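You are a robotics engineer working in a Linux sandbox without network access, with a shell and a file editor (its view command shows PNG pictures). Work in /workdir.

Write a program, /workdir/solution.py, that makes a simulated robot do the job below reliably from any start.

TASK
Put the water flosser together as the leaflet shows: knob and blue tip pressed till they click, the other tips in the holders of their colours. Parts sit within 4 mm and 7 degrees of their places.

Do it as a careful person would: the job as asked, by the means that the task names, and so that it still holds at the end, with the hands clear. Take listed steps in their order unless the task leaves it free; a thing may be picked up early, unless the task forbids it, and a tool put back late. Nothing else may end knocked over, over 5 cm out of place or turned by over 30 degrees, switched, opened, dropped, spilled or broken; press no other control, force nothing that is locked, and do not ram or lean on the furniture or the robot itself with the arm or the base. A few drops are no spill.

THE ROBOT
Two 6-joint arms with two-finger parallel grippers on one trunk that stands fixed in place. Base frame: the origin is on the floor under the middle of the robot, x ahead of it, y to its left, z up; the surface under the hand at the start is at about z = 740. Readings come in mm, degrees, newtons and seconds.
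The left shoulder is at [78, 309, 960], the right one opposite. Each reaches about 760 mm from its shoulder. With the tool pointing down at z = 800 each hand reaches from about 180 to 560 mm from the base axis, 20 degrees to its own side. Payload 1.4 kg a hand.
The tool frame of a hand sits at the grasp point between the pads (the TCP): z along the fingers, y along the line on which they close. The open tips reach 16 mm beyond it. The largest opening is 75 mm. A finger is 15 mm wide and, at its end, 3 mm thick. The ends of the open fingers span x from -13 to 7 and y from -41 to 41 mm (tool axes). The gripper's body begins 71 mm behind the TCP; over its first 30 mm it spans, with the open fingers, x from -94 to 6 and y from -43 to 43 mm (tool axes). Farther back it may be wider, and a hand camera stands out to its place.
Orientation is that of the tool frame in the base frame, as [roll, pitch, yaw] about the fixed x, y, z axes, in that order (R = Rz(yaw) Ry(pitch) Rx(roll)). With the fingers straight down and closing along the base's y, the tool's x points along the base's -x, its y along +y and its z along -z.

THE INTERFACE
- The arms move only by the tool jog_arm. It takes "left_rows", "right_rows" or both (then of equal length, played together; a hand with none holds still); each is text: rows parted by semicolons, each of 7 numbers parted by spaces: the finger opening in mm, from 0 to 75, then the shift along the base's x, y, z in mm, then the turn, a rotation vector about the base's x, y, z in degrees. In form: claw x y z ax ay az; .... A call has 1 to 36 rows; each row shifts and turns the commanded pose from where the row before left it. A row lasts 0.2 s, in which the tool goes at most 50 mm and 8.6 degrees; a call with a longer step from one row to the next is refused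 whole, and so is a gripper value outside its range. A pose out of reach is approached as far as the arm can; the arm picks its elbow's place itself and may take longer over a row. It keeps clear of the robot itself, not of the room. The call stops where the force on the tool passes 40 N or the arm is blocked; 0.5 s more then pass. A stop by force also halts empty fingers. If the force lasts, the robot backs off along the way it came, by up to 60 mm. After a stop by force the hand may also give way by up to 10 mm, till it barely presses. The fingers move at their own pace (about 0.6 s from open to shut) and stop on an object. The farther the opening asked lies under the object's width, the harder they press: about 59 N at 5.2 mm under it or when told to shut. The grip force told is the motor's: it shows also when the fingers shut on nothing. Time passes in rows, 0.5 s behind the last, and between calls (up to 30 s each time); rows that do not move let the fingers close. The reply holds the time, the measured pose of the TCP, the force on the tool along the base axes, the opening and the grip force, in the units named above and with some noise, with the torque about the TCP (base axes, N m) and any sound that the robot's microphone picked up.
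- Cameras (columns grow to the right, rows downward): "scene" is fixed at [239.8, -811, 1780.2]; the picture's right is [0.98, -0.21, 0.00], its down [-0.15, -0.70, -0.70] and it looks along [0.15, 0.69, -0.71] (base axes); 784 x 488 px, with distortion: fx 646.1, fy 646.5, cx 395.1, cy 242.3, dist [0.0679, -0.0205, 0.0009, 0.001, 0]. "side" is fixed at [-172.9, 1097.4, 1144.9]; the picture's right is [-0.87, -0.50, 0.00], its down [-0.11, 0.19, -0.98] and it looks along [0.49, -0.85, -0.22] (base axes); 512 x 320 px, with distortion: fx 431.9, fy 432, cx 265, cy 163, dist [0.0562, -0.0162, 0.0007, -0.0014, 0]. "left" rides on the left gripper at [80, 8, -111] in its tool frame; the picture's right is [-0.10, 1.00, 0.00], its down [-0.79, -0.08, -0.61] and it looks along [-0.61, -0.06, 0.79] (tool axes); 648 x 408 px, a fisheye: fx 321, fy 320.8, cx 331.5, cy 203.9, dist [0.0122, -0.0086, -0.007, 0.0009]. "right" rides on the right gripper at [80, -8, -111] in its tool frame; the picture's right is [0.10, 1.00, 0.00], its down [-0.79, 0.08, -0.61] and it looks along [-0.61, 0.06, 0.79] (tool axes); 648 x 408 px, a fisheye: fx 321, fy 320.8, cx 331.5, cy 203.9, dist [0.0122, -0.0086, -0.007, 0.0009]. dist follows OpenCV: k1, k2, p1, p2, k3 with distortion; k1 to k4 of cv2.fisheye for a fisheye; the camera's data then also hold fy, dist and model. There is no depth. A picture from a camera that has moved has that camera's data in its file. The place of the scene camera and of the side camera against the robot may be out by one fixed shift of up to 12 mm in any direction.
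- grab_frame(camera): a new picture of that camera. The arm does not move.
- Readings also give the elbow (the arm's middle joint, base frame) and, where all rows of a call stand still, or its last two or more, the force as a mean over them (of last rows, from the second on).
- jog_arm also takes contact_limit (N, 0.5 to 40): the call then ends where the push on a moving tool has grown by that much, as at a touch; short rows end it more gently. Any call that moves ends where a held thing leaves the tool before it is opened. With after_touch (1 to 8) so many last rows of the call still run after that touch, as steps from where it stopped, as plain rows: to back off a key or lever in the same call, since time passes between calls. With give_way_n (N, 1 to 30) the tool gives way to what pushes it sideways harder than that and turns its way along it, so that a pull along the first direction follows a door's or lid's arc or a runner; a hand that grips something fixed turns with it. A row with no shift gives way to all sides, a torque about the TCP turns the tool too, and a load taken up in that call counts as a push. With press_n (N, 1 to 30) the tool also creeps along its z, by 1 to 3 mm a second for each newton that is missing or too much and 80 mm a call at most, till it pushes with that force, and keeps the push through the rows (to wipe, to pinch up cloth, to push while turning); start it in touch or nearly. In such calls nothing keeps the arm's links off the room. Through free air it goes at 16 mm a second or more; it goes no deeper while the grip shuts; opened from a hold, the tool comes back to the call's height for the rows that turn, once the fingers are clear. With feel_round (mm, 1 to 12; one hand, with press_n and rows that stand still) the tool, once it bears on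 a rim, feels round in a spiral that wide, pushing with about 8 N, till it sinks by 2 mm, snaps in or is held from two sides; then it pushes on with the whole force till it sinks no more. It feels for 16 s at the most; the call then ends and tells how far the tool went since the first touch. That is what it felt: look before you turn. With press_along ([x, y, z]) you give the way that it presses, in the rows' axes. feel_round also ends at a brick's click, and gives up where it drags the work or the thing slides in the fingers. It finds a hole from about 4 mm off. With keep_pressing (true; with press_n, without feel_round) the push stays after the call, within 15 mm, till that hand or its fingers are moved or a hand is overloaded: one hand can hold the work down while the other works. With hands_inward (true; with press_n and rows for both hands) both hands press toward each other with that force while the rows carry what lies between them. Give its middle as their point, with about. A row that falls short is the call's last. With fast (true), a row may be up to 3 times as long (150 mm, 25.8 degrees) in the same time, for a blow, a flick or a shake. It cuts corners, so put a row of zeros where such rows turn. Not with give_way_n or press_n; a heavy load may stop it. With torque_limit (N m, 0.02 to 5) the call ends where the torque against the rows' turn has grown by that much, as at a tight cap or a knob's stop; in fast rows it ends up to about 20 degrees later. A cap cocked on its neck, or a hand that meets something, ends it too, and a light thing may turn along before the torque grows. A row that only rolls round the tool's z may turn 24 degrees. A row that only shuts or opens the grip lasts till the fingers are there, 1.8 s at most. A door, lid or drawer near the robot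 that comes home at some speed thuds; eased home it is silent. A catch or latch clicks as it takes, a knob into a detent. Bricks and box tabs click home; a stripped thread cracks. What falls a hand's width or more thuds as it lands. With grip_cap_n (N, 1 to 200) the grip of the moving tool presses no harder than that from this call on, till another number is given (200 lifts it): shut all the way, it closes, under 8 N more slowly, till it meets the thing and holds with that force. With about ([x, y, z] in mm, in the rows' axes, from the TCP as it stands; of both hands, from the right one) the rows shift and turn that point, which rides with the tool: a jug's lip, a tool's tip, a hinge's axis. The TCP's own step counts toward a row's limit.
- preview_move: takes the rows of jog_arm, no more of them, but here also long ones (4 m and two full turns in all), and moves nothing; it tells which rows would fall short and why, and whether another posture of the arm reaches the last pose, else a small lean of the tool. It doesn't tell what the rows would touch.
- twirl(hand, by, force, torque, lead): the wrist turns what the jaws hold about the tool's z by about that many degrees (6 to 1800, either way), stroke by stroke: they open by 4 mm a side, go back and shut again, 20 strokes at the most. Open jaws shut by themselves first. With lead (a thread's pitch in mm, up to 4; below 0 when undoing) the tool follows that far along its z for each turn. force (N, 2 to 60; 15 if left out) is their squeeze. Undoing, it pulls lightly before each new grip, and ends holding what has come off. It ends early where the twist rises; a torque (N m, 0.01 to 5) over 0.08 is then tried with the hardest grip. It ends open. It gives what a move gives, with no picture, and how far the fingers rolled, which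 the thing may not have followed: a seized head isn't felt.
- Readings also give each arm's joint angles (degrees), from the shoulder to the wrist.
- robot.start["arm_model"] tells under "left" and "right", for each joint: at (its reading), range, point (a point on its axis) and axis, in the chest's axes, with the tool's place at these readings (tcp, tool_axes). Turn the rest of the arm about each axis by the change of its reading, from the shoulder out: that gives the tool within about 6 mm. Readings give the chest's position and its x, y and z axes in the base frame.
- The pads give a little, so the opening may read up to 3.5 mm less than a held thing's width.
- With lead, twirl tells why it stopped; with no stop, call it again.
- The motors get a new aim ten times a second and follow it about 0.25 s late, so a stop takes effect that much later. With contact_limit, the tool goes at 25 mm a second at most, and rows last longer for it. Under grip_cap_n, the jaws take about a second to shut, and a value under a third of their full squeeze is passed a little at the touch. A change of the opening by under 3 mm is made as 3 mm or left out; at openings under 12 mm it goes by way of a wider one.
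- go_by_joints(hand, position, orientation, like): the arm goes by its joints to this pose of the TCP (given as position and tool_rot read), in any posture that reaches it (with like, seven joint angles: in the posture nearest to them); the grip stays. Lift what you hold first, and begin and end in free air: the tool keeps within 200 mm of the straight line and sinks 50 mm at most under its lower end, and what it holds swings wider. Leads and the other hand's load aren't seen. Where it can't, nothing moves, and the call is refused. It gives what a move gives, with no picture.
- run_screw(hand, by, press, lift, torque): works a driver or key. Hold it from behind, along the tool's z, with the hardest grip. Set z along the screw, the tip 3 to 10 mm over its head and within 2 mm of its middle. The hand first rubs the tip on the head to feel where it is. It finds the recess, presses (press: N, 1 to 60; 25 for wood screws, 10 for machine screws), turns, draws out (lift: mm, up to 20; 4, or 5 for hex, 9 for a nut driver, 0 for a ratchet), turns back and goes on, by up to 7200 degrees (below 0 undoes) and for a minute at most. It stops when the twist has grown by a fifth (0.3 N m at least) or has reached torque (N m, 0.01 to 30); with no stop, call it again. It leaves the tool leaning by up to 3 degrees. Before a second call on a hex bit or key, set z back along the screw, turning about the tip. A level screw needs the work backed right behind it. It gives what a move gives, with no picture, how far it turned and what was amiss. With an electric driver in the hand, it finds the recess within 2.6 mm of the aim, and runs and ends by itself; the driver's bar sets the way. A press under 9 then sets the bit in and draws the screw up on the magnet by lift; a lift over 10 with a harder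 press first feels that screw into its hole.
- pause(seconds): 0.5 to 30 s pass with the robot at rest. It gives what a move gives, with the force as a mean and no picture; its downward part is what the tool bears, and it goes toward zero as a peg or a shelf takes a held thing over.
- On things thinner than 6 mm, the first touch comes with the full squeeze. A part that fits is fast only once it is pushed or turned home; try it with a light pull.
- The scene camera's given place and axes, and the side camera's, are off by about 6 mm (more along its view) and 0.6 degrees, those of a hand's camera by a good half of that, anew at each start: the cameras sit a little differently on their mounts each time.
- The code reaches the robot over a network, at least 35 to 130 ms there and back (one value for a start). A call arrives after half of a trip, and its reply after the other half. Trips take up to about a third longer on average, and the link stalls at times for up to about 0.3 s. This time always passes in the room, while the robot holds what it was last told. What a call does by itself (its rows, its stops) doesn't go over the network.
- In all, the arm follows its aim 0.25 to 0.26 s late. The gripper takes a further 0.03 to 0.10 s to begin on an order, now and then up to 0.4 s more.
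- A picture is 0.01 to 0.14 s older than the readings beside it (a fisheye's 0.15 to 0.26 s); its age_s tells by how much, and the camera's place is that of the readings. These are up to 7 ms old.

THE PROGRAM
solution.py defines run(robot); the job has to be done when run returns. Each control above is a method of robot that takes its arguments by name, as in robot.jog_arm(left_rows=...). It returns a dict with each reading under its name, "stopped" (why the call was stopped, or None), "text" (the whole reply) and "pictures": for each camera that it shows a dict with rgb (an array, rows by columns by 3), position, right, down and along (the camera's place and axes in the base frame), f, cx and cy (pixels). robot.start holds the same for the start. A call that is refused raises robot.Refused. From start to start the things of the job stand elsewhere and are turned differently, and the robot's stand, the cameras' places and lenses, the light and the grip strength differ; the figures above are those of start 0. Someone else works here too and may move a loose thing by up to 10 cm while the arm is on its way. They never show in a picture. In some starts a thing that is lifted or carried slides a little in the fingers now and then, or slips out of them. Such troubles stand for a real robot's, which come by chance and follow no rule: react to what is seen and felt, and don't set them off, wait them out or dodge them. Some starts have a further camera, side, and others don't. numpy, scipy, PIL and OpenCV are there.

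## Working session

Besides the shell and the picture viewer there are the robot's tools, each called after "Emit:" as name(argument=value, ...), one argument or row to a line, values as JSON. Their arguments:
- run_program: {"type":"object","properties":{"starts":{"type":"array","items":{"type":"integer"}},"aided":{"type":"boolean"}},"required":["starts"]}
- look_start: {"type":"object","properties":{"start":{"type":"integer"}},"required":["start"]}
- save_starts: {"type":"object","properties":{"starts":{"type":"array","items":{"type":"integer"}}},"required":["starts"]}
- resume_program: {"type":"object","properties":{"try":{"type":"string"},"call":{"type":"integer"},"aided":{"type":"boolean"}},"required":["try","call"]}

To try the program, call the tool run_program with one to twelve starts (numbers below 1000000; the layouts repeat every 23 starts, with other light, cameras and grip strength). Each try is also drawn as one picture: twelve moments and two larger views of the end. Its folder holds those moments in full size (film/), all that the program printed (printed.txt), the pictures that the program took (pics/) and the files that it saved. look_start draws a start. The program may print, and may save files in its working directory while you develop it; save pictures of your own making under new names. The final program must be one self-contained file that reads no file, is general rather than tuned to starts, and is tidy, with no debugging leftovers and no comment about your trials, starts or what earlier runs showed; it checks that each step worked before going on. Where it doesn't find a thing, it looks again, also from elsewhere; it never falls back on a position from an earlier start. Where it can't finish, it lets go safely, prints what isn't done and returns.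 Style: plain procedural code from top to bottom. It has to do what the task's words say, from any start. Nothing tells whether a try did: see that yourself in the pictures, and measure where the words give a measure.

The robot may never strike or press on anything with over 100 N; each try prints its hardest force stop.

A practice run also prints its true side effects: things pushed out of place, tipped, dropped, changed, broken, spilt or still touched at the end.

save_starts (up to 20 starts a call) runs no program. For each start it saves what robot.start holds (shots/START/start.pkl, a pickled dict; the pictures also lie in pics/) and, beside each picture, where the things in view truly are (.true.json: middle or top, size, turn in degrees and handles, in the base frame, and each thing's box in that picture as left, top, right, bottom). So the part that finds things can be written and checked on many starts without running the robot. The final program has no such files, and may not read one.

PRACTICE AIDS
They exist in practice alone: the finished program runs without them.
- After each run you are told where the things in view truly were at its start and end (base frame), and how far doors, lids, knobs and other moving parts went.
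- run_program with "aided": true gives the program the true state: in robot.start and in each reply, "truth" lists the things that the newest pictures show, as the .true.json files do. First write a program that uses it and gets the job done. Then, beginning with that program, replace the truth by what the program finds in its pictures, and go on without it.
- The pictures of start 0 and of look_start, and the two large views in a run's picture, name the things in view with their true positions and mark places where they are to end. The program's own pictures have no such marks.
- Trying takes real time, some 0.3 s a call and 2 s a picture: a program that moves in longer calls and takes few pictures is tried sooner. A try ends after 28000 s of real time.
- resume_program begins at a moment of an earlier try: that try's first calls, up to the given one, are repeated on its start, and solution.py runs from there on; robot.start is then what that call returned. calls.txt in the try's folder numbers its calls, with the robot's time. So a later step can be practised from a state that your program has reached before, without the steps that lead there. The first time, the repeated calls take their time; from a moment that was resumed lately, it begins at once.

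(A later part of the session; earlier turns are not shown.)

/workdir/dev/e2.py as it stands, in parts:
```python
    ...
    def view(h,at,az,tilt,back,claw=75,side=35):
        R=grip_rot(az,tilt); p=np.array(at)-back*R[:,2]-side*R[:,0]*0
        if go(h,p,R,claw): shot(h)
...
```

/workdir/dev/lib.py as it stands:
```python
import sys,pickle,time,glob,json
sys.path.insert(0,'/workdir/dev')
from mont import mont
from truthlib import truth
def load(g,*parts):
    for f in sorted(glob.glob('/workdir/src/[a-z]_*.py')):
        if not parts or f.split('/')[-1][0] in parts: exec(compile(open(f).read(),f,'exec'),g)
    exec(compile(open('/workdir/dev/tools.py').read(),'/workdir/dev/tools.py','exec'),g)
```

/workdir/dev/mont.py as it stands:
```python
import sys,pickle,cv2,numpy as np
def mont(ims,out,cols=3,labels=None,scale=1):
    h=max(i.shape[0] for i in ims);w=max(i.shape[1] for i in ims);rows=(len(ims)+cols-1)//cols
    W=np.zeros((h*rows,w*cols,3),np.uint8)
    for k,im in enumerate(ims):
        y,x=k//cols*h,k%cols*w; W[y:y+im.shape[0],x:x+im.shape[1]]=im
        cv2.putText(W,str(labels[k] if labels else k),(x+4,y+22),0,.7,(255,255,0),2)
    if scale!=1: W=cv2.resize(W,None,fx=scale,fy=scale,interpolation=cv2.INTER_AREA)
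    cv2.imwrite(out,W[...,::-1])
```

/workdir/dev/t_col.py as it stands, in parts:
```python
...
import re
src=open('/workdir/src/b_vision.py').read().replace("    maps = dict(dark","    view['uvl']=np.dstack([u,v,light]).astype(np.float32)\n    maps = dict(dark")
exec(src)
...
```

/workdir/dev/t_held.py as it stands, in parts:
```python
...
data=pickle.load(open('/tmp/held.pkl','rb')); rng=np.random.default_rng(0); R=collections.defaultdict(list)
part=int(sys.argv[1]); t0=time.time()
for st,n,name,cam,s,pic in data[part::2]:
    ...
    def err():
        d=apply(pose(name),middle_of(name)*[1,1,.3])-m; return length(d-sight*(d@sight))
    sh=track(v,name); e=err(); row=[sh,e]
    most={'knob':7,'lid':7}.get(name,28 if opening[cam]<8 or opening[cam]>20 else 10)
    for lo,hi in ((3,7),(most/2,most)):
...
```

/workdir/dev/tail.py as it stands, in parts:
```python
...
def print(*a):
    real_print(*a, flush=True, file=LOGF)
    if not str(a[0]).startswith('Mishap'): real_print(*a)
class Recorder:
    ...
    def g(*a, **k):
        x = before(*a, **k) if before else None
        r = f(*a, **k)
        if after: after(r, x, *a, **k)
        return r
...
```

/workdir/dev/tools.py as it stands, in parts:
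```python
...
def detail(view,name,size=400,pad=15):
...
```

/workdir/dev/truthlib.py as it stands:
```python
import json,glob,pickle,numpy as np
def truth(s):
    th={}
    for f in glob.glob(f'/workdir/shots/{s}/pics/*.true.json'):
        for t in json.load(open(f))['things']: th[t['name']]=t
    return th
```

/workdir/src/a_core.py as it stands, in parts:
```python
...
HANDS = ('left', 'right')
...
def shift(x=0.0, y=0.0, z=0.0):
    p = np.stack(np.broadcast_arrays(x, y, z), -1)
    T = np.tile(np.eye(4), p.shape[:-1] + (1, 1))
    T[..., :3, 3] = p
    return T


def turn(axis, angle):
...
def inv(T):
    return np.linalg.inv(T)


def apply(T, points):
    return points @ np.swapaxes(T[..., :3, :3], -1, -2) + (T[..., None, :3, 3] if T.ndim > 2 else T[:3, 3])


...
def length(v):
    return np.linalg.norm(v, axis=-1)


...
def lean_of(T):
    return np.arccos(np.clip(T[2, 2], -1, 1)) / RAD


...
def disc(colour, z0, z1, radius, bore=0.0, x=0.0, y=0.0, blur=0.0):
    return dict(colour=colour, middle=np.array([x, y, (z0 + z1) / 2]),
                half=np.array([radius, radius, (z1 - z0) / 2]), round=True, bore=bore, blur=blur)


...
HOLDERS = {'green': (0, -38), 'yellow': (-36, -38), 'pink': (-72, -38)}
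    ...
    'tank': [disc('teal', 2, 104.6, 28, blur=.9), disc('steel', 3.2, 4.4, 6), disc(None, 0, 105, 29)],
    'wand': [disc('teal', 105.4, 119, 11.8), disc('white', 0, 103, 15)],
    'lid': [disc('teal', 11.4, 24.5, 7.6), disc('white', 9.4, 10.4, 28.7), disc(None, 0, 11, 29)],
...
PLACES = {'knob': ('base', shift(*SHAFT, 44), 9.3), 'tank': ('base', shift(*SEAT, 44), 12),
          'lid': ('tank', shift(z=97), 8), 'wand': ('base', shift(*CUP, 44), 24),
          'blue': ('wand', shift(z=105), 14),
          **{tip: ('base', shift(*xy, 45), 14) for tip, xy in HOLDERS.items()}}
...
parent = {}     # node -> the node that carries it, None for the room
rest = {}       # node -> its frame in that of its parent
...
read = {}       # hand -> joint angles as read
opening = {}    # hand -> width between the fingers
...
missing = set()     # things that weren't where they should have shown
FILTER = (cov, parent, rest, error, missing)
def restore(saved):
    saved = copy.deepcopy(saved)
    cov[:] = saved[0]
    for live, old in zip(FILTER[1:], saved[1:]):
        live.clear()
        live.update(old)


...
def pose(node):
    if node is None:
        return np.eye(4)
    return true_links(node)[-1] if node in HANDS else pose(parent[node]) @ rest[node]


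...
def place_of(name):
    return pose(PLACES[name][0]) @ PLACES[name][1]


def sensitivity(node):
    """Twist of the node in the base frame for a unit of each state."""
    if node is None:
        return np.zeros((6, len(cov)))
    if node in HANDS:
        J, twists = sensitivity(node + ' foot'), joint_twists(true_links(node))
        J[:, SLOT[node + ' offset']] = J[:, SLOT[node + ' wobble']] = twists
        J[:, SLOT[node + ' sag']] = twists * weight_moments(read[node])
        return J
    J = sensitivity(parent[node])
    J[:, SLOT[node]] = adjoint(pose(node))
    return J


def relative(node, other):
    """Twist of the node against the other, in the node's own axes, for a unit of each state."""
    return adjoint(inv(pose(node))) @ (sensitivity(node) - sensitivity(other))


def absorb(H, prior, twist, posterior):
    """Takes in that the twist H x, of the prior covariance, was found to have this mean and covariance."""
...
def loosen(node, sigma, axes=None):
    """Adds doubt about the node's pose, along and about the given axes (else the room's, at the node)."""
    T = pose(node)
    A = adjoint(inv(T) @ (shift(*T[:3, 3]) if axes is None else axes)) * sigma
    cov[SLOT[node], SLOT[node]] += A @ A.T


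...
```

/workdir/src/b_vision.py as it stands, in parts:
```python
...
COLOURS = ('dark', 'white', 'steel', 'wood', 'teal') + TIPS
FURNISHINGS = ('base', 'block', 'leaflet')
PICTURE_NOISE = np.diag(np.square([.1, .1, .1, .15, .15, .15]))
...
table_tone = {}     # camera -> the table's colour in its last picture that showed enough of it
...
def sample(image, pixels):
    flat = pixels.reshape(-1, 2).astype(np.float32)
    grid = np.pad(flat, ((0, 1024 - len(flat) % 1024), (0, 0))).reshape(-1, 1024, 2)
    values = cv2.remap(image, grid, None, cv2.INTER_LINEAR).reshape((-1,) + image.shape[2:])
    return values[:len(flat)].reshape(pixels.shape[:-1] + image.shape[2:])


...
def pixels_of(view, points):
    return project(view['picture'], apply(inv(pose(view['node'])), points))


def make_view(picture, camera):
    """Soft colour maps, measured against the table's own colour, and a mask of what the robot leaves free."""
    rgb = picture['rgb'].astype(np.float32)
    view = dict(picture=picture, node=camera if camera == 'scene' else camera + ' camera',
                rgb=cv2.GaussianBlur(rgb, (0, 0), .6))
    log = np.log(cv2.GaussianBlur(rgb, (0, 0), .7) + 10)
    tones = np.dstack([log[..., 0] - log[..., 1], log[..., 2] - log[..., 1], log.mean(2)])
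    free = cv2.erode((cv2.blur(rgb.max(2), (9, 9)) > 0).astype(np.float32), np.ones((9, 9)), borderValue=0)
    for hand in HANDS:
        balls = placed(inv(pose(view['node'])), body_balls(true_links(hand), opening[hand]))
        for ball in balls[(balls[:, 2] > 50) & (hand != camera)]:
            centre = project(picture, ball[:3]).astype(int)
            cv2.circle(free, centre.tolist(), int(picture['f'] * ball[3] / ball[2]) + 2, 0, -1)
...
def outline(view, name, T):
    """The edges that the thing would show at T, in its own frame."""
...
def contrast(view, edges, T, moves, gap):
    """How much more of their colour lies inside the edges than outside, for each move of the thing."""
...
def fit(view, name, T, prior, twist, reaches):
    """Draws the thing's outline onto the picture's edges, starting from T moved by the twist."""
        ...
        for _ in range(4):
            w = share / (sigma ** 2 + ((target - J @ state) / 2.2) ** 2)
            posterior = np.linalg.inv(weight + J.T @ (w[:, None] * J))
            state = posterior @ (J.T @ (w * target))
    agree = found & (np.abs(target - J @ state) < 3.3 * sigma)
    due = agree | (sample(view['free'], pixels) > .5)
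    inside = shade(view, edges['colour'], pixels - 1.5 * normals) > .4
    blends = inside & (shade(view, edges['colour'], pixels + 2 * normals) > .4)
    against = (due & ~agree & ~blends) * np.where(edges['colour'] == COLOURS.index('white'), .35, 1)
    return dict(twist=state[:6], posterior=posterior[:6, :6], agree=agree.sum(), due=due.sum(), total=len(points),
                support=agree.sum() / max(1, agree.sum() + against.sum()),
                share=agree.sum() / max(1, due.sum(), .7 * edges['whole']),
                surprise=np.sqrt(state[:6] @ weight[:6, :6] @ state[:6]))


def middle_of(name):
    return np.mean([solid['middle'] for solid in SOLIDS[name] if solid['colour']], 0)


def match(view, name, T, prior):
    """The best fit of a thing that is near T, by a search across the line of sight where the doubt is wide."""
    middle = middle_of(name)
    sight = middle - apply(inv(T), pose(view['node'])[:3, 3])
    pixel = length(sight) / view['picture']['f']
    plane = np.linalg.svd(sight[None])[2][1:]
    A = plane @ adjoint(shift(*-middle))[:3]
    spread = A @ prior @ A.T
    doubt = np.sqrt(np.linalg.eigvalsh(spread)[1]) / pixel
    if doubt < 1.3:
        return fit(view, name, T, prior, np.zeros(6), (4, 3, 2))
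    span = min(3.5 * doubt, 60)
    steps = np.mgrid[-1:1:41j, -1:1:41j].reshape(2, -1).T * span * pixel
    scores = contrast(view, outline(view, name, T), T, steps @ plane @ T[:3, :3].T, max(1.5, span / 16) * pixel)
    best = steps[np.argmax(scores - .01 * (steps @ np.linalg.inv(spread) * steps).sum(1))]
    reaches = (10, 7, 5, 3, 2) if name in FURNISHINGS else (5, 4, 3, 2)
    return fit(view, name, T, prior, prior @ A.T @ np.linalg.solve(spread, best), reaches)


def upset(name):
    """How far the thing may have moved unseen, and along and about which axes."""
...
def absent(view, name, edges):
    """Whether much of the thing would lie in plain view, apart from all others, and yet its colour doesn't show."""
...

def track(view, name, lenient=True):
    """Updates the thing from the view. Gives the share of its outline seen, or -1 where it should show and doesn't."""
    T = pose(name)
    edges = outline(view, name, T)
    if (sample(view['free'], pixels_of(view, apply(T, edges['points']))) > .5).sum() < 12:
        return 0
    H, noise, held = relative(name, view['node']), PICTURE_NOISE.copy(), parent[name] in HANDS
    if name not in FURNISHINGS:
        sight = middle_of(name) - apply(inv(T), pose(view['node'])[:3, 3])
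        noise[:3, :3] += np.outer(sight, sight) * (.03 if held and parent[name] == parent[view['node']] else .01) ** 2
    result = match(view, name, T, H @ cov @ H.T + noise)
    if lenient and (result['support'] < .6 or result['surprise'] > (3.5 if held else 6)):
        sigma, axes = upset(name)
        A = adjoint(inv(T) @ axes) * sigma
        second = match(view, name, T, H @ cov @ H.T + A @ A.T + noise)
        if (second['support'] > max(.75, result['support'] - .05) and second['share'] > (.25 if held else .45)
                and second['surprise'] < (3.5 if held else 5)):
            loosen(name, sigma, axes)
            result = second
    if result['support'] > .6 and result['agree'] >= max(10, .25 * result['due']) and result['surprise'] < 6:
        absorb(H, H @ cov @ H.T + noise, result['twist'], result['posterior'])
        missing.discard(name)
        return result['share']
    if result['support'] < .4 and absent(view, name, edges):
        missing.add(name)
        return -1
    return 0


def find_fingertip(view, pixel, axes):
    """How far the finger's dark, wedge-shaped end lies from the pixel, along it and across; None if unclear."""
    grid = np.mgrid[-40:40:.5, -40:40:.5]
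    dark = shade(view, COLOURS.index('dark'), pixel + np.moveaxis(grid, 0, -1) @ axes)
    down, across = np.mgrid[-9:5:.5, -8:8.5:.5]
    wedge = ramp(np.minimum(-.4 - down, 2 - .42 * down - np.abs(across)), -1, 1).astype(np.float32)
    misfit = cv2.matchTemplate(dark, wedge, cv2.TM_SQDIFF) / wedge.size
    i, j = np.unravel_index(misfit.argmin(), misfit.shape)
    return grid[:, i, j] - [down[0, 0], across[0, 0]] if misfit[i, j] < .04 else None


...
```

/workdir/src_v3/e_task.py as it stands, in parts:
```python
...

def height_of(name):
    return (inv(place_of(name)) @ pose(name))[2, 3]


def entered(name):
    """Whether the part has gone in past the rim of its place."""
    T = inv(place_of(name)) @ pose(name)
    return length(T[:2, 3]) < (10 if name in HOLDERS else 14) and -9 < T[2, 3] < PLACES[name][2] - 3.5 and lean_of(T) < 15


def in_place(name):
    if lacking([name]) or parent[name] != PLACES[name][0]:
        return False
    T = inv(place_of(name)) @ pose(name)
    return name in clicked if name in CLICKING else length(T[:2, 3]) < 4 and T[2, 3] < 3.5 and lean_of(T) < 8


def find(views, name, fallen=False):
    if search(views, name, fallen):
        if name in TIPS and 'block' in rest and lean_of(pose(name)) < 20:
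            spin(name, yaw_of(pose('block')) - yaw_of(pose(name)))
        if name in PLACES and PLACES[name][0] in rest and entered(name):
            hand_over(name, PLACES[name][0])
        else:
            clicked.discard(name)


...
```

```bash
cd /workdir; python - <<'E'
p='src/b_vision.py'; s=open(p).read()
a=s.index('def track('); b=s.index('def find_fingertip')
s=s[:a]+'''def slipped(view, name):
    """Among the frames in the hand to which a held part may have slid and swung, the one that suits the picture."""
    tool, options = pose(parent[name]), []
    down = tool[:3, 1] * tool[2, 1] - [0, 0, 1]
    moves = np.outer(np.arange(-10, 42), down)
    for angle in range(-15, 16, 3):
        T = tool @ shift(z=8) @ turn('y', angle) @ shift(z=-8) @ rest[name]
        scores = contrast(view, outline(view, name, T), T, moves, 1) - .0015 * (length(moves) + abs(angle))
        options.append((scores.max(), inv(tool) @ shift(*moves[scores.argmax()]) @ T))
    return max(options, key=lambda option: option[0])[1]


def measure(view, name):
    """Fits the thing near where the filter has it. A small part's distance is trusted less than its bearing."""
    T, H, noise = pose(name), relative(name, view['node']), PICTURE_NOISE.copy()
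    if name not in FURNISHINGS:
        sight = middle_of(name) - apply(inv(T), pose(view['node'])[:3, 3])
        noise[:3, :3] += np.outer(sight, sight) * (.03 if parent[name] == view['hand'] else .01) ** 2
    prior = H @ cov @ H.T + noise
    return dict(match(view, name, T, prior), H=H, prior=prior)


def measure_moved(view, name, first):
    """Supposes that the thing has moved a little, and keeps that if it fits better than the first measure."""
    before = copy.deepcopy(FILTER)
    if parent[name] in HANDS:
        rest[name] = slipped(view, name)
    loosen(name, *upset(name))
    second = measure(view, name)
    if parent[name] in HANDS:
        needed = .95 * first['agree'] if first['surprise'] > 3.5 else 1.15 * first['agree'] + 4
        better = second['agree'] > needed and second['support'] > .6 and second['share'] > .3
    else:
        better = second['support'] > .75 and second['share'] > .45
    if better and second['support'] > first['support'] - .05 and second['surprise'] < 5:
        return second
    restore(before)
    return first


def track(view, name, lenient=True):
    """Updates the thing from the view. Gives the share of its outline seen; under 0 where it should show and doesn't."""
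    edges = outline(view, name, pose(name))
    if (sample(view['free'], pixels_of(view, apply(pose(name), edges['points']))) > .5).sum() < 12:
        return 0
    result = measure(view, name)
    poor = result['support'] < .6 or result['surprise'] > 6
    if lenient and (parent[name] == view['hand'] if parent[name] in HANDS else poor):
        result = measure_moved(view, name, result)
    if (result['support'] > .6 and result['agree'] >= max(10, .25 * result['due']) and result['surprise'] < 6
            and result['share'] > min(.35, result['doubt'] / 15)):
        absorb(result['H'], result['prior'], result['twist'], result['posterior'])
        missing.discard(name)
        return result['share']
    if result['support'] < .4 and absent(view, name, edges):
        missing.add(name)
        return -1
    return -.1 * (result['due'] > .4 * edges['whole'])


'''+s[b:]
s=s.replace('''        return fit(view, name, T, prior, np.zeros(6), (4, 3, 2))
''','''        return dict(fit(view, name, T, prior, np.zeros(6), (4, 3, 2)), doubt=doubt)
''').replace('''    return fit(view, name, T, prior, prior @ A.T @ np.linalg.solve(spread, best), reaches)
''','''    return dict(fit(view, name, T, prior, prior @ A.T @ np.linalg.solve(spread, best), reaches), doubt=doubt)
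''')
s=s.replace('''    view = dict(picture=picture, node=camera if camera == 'scene' else camera + ' camera',
''','''    view = dict(picture=picture, hand=camera, node=camera if camera == 'scene' else camera + ' camera',
''')
open(p,'w').write(s)
E
cd dev; export OMP_NUM_THREADS=1 OPENBLAS_NUM_THREADS=1; python t_held.py 0 > /tmp/h0 & python t_held.py 1; wait; cat /tmp/h0
```

```text
knob  n 23 share 0.68 | ok 0.96 wrong 0.00 unseen 0.04 | ok 0.91 wrong 0.09 unseen 0.00 | ok 0.91 wrong 0.04 unseen 0.04 []
tank  n 21 share 0.66 | ok 0.90 wrong 0.00 unseen 0.10 | ok 0.90 wrong 0.05 unseen 0.05 | ok 0.86 wrong 0.10 unseen 0.05 []
lid   n 21 share 0.65 | ok 1.00 wrong 0.00 unseen 0.00 | ok 0.95 wrong 0.00 unseen 0.05 | ok 0.95 wrong 0.00 unseen 0.05 []
wand  n 24 share 0.34 | ok 0.71 wrong 0.00 unseen 0.29 | ok 0.62 wrong 0.08 unseen 0.29 | ok 0.29 wrong 0.54 unseen 0.17 [('115', 204)]
tip   n 85 share 0.64 | ok 0.92 wrong 0.02 unseen 0.06 | ok 0.91 wrong 0.02 unseen 0.07 | ok 0.87 wrong 0.05 unseen 0.08 [('124', 239), ('115', 386)]
58.48038959503174
knob  n 24 share 0.67 | ok 0.92 wrong 0.04 unseen 0.04 | ok 0.92 wrong 0.04 unseen 0.04 | ok 0.92 wrong 0.04 unseen 0.04 [('114', 38)]
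tank  n 18 share 0.67 | ok 0.89 wrong 0.00 unseen 0.11 | ok 0.89 wrong 0.00 unseen 0.11 | ok 0.83 wrong 0.11 unseen 0.06 []
lid   n 24 share 0.66 | ok 1.00 wrong 0.00 unseen 0.00 | ok 0.92 wrong 0.08 unseen 0.00 | ok 0.92 wrong 0.08 unseen 0.00 []
wand  n 19 share 0.46 | ok 0.95 wrong 0.00 unseen 0.05 | ok 0.63 wrong 0.21 unseen 0.16 | ok 0.53 wrong 0.42 unseen 0.05 []
tip   n 90 share 0.64 | ok 0.94 wrong 0.00 unseen 0.06 | ok 0.91 wrong 0.01 unseen 0.08 | ok 0.89 wrong 0.03 unseen 0.08 []
57.70344877243042
```

```bash
cd /workdir/dev; cat > x10.py <<'E'
from lib import *
load(globals(),'a','b')
data=pickle.load(open('/tmp/held.pkl','rb')); ims=[];lab=[]; prof=[]
zs=np.arange(-3,122,.25)
for st,n,name,cam,s,pic in data:
    if name!='wand': continue
    restore(s[0]); read.update(s[1]); opening.update(s[2]); table_tone.update(s[3]); v=make_view(pic,cam)
    m=measure(v,name); T=pose(name); eye=apply(inv(T),pose(v['node'])[:3,3]); e=eye[:2]/length(eye[:2])
    P=np.c_[np.tile(15*e,(len(zs),1)),zs]; g=sample(v['rgb'],pixels_of(v,apply(T,P))).mean(1)
    k=(zs>10)&(zs<40); d=cv2.GaussianBlur(g[None],(0,0),12)[0]-g; prof.append((zs[k][d[k].argmax()],d[k].max()/g[k].max(),(d[k]>d[k].max()/2).sum()/4))
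    if m['support']<.62 or m['share']<.33:
        ims.append(detail(v,name,400,25)); lab.append('%s@%d %.2f %.2f'%(st,n,m['support'],m['share']))
print(np.array(prof).T.round(2)); mont(ims[:12],'/workdir/pics/m.png',cols=4,labels=lab)
E
python x10.py
```

```text
[[31.   32.75 32.75 31.5  30.5  31.   22.   31.25 31.25 31.25 30.25 30.25 30.25 30.25 30.75 30.5  30.5  22.25 31.5  31.5  31.5  31.5  30.5  30.5  30.5  30.5  30.25 30.5  30.5  22.   30.5  30.5
  31.   30.   30.5  30.5  21.25 29.5  26.75 17.5  28.5  28.5  20.5 ]
 [ 0.31  0.06  0.06  0.12  0.25  0.23  0.21  0.39  0.27  0.28  0.37  0.22  0.2   0.12  0.4   0.28  0.27  0.17  0.3   0.1   0.14  0.15  0.36  0.21  0.21  0.17  0.41  0.29  0.27  0.13  0.41  0.28
   0.26  0.3   0.2   0.17  0.14  0.38  0.08  0.18  0.39  0.27  0.23]
 [ 2.25  1.5   2.    3.    2.75  2.5   3.    2.5   2.25  2.25  2.25  2.    2.    4.5   2.25  2.25  2.25  3.75  2.25  2.    2.75  2.75  2.5   2.5   2.5   2.5   2.25  2.25  2.    4.5   2.25  2.25
   4.5   2.25  2.25  2.5   4.5   2.    2.25  3.25  2.5   2.25  3.75]]
```

View /workdir/pics/m.png

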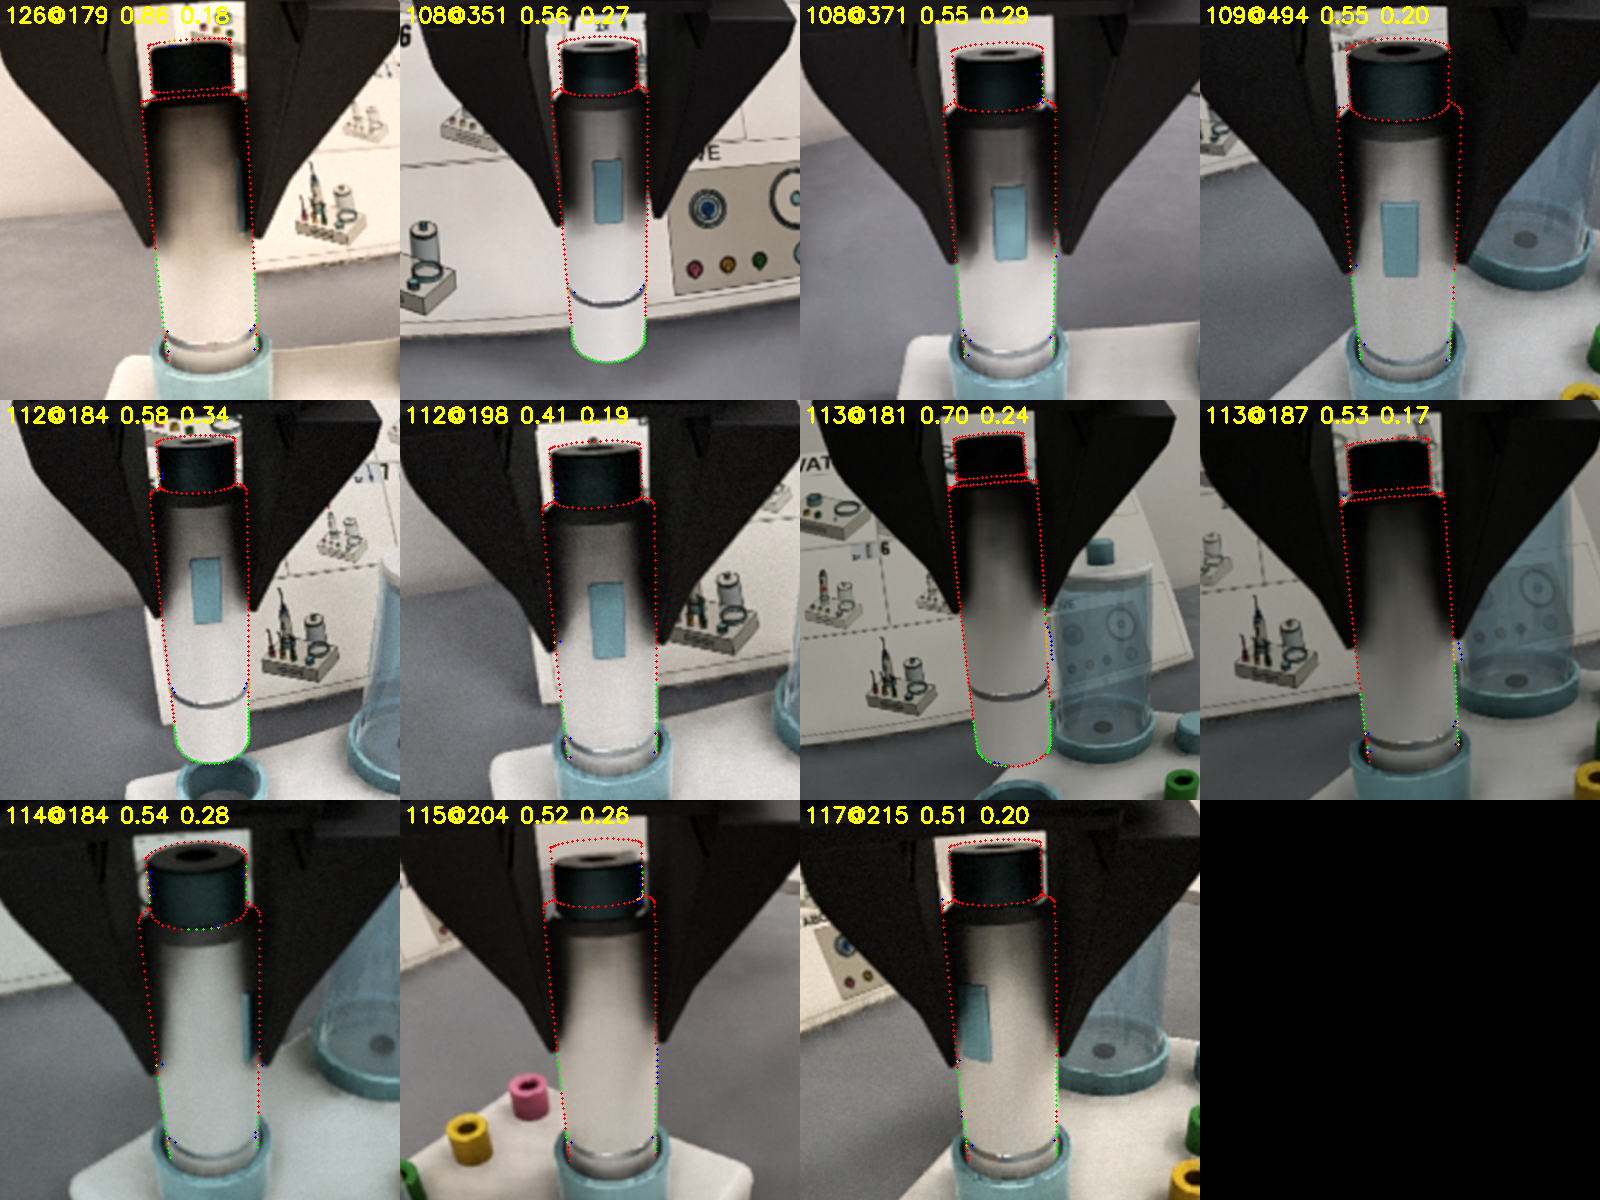

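```bash
cd /workdir; python - <<'E'
p='src/a_core.py'; s=open(p).read()
s=s.replace("""disc('white', 0, 103, 15)],""","""disc('white', 0, 103, 15), disc('steel', 29.6, 31.6, 15.2)],""")
open(p,'w').write(s)
p='src/b_vision.py'; s=open(p).read()
s=s.replace("""    against = (due & ~agree & ~blends) * np.where(edges['colour'] == COLOURS.index('white'), .35, 1)
""","""    faint = (edges['colour'] < COLOURS.index('wood')) | (name == 'tank')
    against = (due & ~agree & ~blends) * np.where(faint, .4, 1)
""")
open(p,'w').write(s)
E
cd dev; python - <<'E'
s=open('t_held.py').read()
s=s.replace("sh=track(v,name); e=err(); row=[sh,e]","sh=track(v,name); e=err(); row=[sh,e]\n    if e>2.5: ims.append(detail(v,name,400,25)); lab.append('%s@%d %.2f %.1f'%(st,n,sh,e))").replace("part=int","ims=[];lab=[];part=int")
s+="\nif ims: mont(ims[:12],'/workdir/pics/m%d.png'%part,cols=4,labels=lab)\n"
open('t_held.py','w').write(s)
E
export OMP_NUM_THREADS=1 OPENBLAS_NUM_THREADS=1; python t_held.py 0 > /tmp/h0 & python t_held.py 1; wait; cat /tmp/h0; python -c "
import cv2;from mont import mont
mont([cv2.imread('/workdir/pics/m%d.png'%i)[...,::-1] for i in (0,1)],'/workdir/pics/m.png',cols=1,labels=['',''])"
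```

```text
knob  n 23 share 0.68 | ok 0.96 wrong 0.00 unseen 0.04 | ok 0.91 wrong 0.09 unseen 0.00 | ok 0.91 wrong 0.04 unseen 0.04 []
tank  n 21 share 0.72 | ok 0.90 wrong 0.10 unseen 0.00 | ok 0.95 wrong 0.05 unseen 0.00 | ok 0.86 wrong 0.10 unseen 0.05 [('126', 84), ('106', 127)]
lid   n 21 share 0.63 | ok 0.95 wrong 0.00 unseen 0.05 | ok 0.95 wrong 0.00 unseen 0.05 | ok 0.95 wrong 0.00 unseen 0.05 []
wand  n 24 share 0.47 | ok 0.79 wrong 0.12 unseen 0.08 | ok 0.62 wrong 0.17 unseen 0.21 | ok 0.54 wrong 0.33 unseen 0.12 [('108', 371), ('114', 184), ('115', 204)]
tip   n 85 share 0.64 | ok 0.92 wrong 0.02 unseen 0.06 | ok 0.91 wrong 0.02 unseen 0.07 | ok 0.87 wrong 0.05 unseen 0.08 [('124', 239), ('115', 386)]
63.50089645385742
knob  n 24 share 0.67 | ok 0.92 wrong 0.04 unseen 0.04 | ok 0.92 wrong 0.04 unseen 0.04 | ok 0.92 wrong 0.04 unseen 0.04 [('114', 38)]
tank  n 18 share 0.74 | ok 0.94 wrong 0.06 unseen 0.00 | ok 0.94 wrong 0.06 unseen 0.00 | ok 1.00 wrong 0.00 unseen 0.00 [('126', 103)]
lid   n 24 share 0.66 | ok 1.00 wrong 0.00 unseen 0.00 | ok 0.92 wrong 0.08 unseen 0.00 | ok 0.92 wrong 0.08 unseen 0.00 []
wand  n 19 share 0.53 | ok 0.89 wrong 0.05 unseen 0.05 | ok 0.84 wrong 0.11 unseen 0.05 | ok 0.74 wrong 0.21 unseen 0.05 [('126', 179), ('115', 198)]
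tip   n 90 share 0.64 | ok 0.94 wrong 0.00 unseen 0.06 | ok 0.91 wrong 0.01 unseen 0.08 | ok 0.89 wrong 0.03 unseen 0.08 []
65.54097485542297
```

View /workdir/pics/m.png

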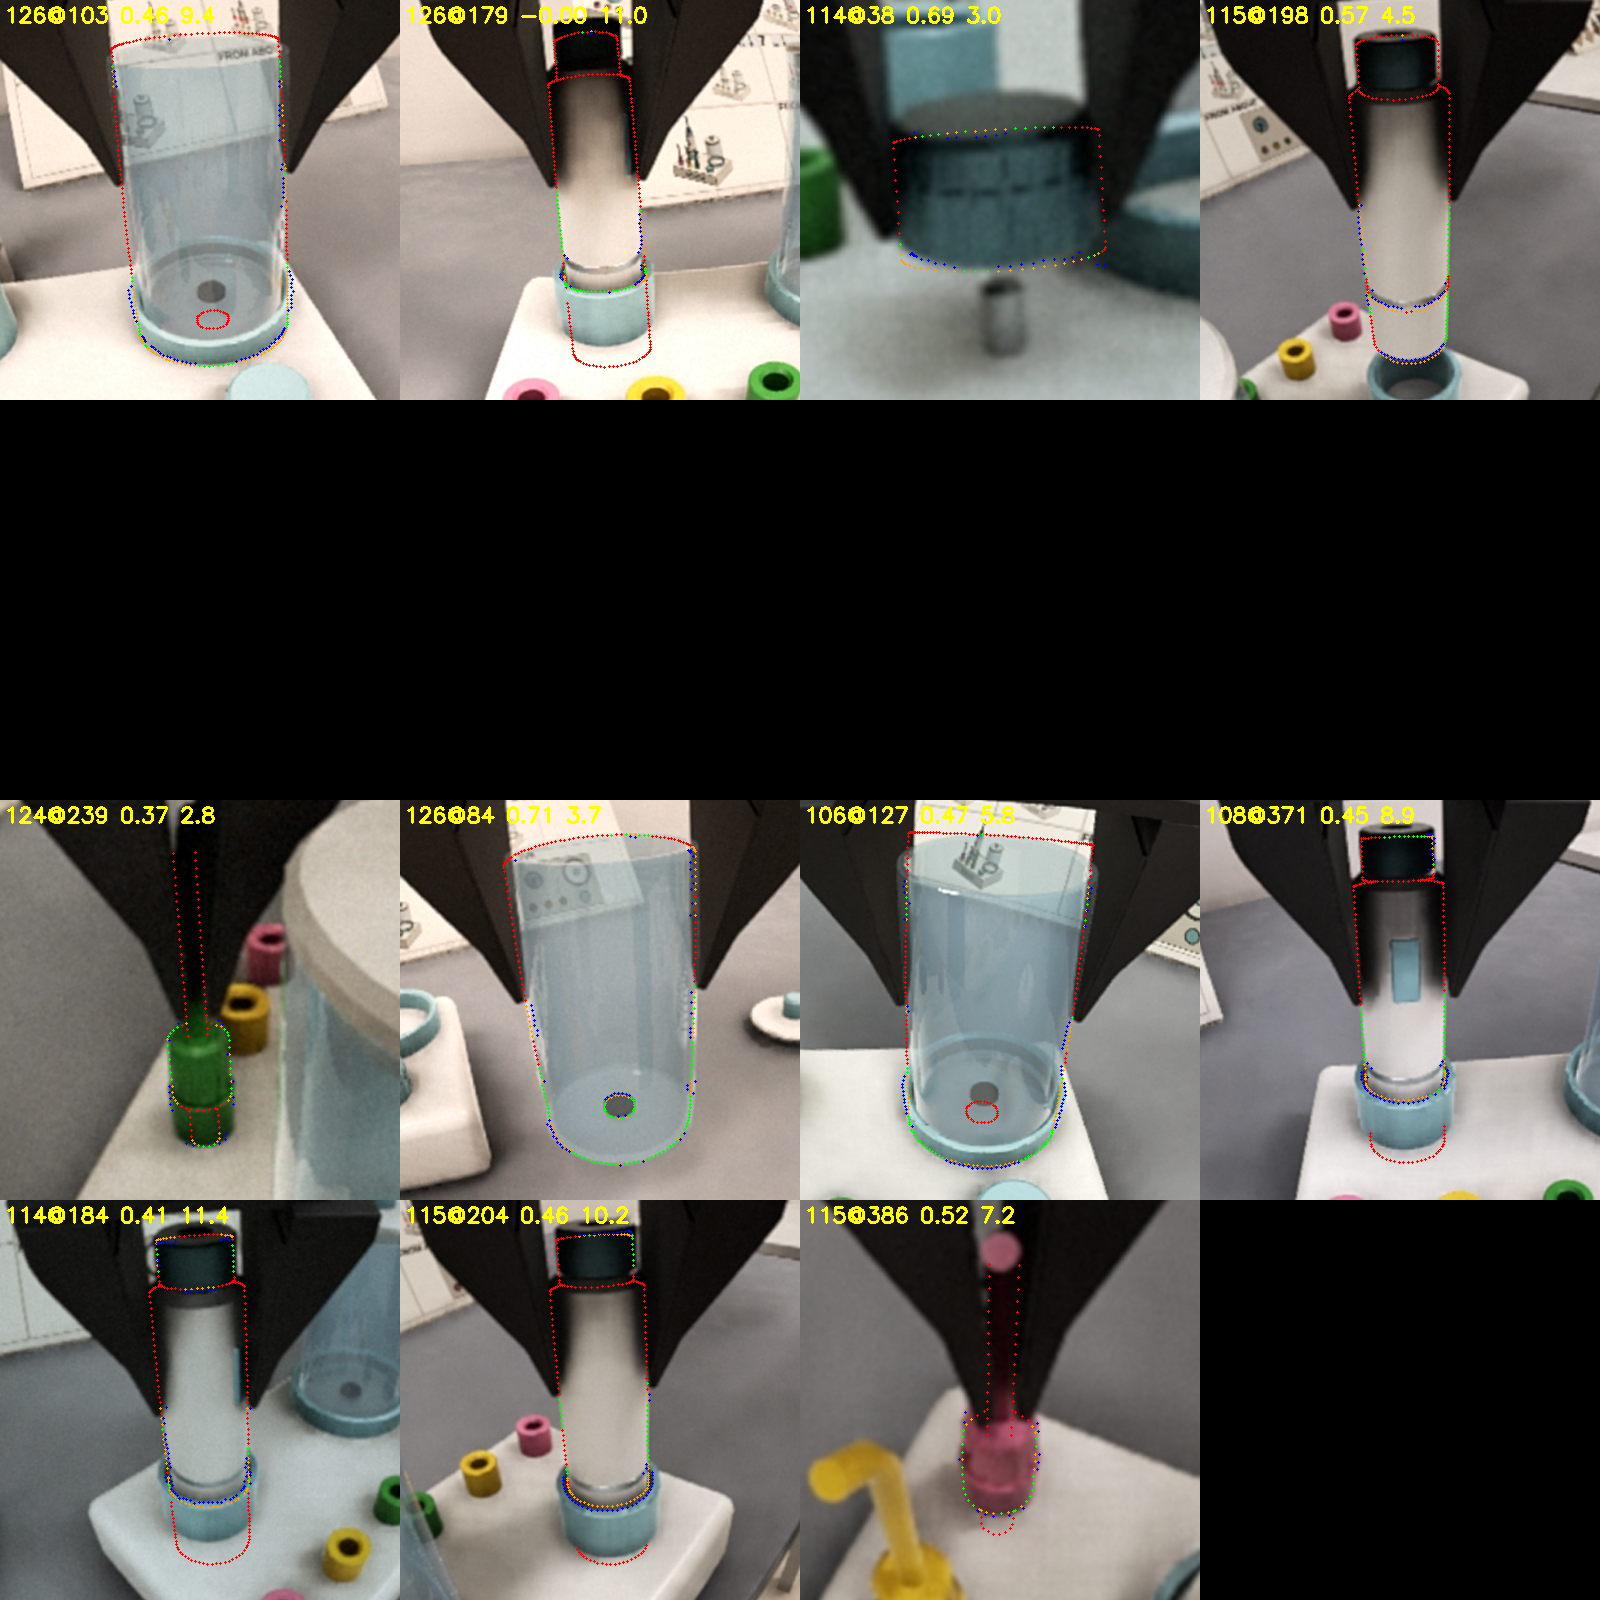

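```bash
cd /workdir; python - <<'E'
p='src/b_vision.py'; s=open(p).read()
s=s.replace("""    for angle in range(-15, 16, 3):
""","""    for angle in (0,) if name in ('knob', 'lid', 'base') else range(-12, 13, 3):
""").replace("- .0015 * (length(moves) + abs(angle))","- .001 * length(moves) - .003 * abs(angle)")
s=s.replace("""    if lenient and (parent[name] == view['hand'] if parent[name] in HANDS else poor):
""","""    if lenient and (parent[name] == view['hand'] and not entered(name) if parent[name] in HANDS else poor):
""")
open(p,'w').write(s)
p='src/e_task.py'; s=open(p).read()
a=s.index('def height_of'); b=s.index('def in_place')
s=s[:a]+s[b:]
s=s.replace("if name in PLACES and PLACES[name][0] in rest and entered(name):","if entered(name):")
open(p,'w').write(s)
p='src/a_core.py'; s=open(p).read()
s=s.replace('''def sensitivity(node):''','''def height_of(name):
    return (inv(place_of(name)) @ pose(name))[2, 3]


def entered(name):
    """Whether the part has gone in past the rim of its place."""
    if name not in PLACES or PLACES[name][0] not in rest:
        return False
    T = inv(place_of(name)) @ pose(name)
    over = length(T[:2, 3]) < (10 if name in HOLDERS else 14)
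    return over and -9 < T[2, 3] < PLACES[name][2] - 3.5 and lean_of(T) < 15


def sensitivity(node):''')
open(p,'w').write(s)
E
cd dev; sed -i 's/^    sh=track(v,name); e=err()/    ent=entered(name); sh=track(v,name); e=err()/; s/^    R\[name if name not in TIPS else .tip.\]/    R[(name if name not in TIPS else "tip")+"*"*int(ent)]/' t_held.py
export OMP_NUM_THREADS=1 OPENBLAS_NUM_THREADS=1; python t_held.py 0 > /tmp/h0 & python t_held.py 1 >/tmp/h1; wait; sort /tmp/h0 /tmp/h1
```

```text
53.47402811050415
55.334660053253174
knob  n 21 share 0.70 | ok 1.00 wrong 0.00 unseen 0.00 | ok 0.86 wrong 0.10 unseen 0.05 | ok 0.86 wrong 0.00 unseen 0.14 []
knob  n 23 share 0.66 | ok 0.96 wrong 0.00 unseen 0.04 | ok 0.96 wrong 0.00 unseen 0.04 | ok 0.91 wrong 0.04 unseen 0.04 []
knob* n  1 share 0.54 | ok 1.00 wrong 0.00 unseen 0.00 | ok 0.00 wrong 1.00 unseen 0.00 | ok 0.00 wrong 1.00 unseen 0.00 []
knob* n  2 share 0.66 | ok 1.00 wrong 0.00 unseen 0.00 | ok 1.00 wrong 0.00 unseen 0.00 | ok 0.50 wrong 0.50 unseen 0.00 []
lid   n 16 share 0.63 | ok 1.00 wrong 0.00 unseen 0.00 | ok 0.88 wrong 0.00 unseen 0.12 | ok 1.00 wrong 0.00 unseen 0.00 []
lid   n 22 share 0.67 | ok 1.00 wrong 0.00 unseen 0.00 | ok 1.00 wrong 0.00 unseen 0.00 | ok 1.00 wrong 0.00 unseen 0.00 []
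lid*  n  2 share 0.53 | ok 1.00 wrong 0.00 unseen 0.00 | ok 0.50 wrong 0.00 unseen 0.50 | ok 1.00 wrong 0.00 unseen 0.00 []
lid*  n  5 share 0.72 | ok 1.00 wrong 0.00 unseen 0.00 | ok 0.80 wrong 0.00 unseen 0.20 | ok 0.80 wrong 0.00 unseen 0.20 []
tank  n 15 share 0.76 | ok 1.00 wrong 0.00 unseen 0.00 | ok 1.00 wrong 0.00 unseen 0.00 | ok 1.00 wrong 0.00 unseen 0.00 []
tank  n 17 share 0.75 | ok 0.94 wrong 0.06 unseen 0.00 | ok 0.94 wrong 0.06 unseen 0.00 | ok 0.88 wrong 0.12 unseen 0.00 [('126', 84)]
tank* n  3 share 0.60 | ok 1.00 wrong 0.00 unseen 0.00 | ok 0.33 wrong 0.00 unseen 0.67 | ok 1.00 wrong 0.00 unseen 0.00 []
tank* n  4 share 0.59 | ok 1.00 wrong 0.00 unseen 0.00 | ok 0.00 wrong 0.25 unseen 0.75 | ok 0.75 wrong 0.00 unseen 0.25 []
tip   n 70 share 0.69 | ok 0.96 wrong 0.00 unseen 0.04 | ok 0.96 wrong 0.00 unseen 0.04 | ok 0.96 wrong 0.00 unseen 0.04 []
tip   n 81 share 0.68 | ok 0.95 wrong 0.00 unseen 0.05 | ok 0.95 wrong 0.00 unseen 0.05 | ok 0.94 wrong 0.01 unseen 0.05 []
tip*  n  9 share 0.36 | ok 0.89 wrong 0.00 unseen 0.11 | ok 0.22 wrong 0.00 unseen 0.78 | ok 0.56 wrong 0.11 unseen 0.33 []
tip*  n 15 share 0.35 | ok 0.87 wrong 0.00 unseen 0.13 | ok 0.33 wrong 0.00 unseen 0.67 | ok 0.47 wrong 0.33 unseen 0.20 []
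wand  n 17 share 0.56 | ok 1.00 wrong 0.00 unseen 0.00 | ok 0.82 wrong 0.12 unseen 0.06 | ok 0.76 wrong 0.18 unseen 0.06 []
wand  n 18 share 0.56 | ok 0.94 wrong 0.06 unseen 0.00 | ok 0.89 wrong 0.11 unseen 0.00 | ok 0.78 wrong 0.17 unseen 0.06 [('115', 198)]
wand* n  1 share 0.27 | ok 1.00 wrong 0.00 unseen 0.00 | ok 0.00 wrong 0.00 unseen 1.00 | ok 0.00 wrong 1.00 unseen 0.00 []
wand* n  7 share 0.07 | ok 0.43 wrong 0.00 unseen 0.57 | ok 0.14 wrong 0.00 unseen 0.86 | ok 0.00 wrong 0.43 unseen 0.57 []
```

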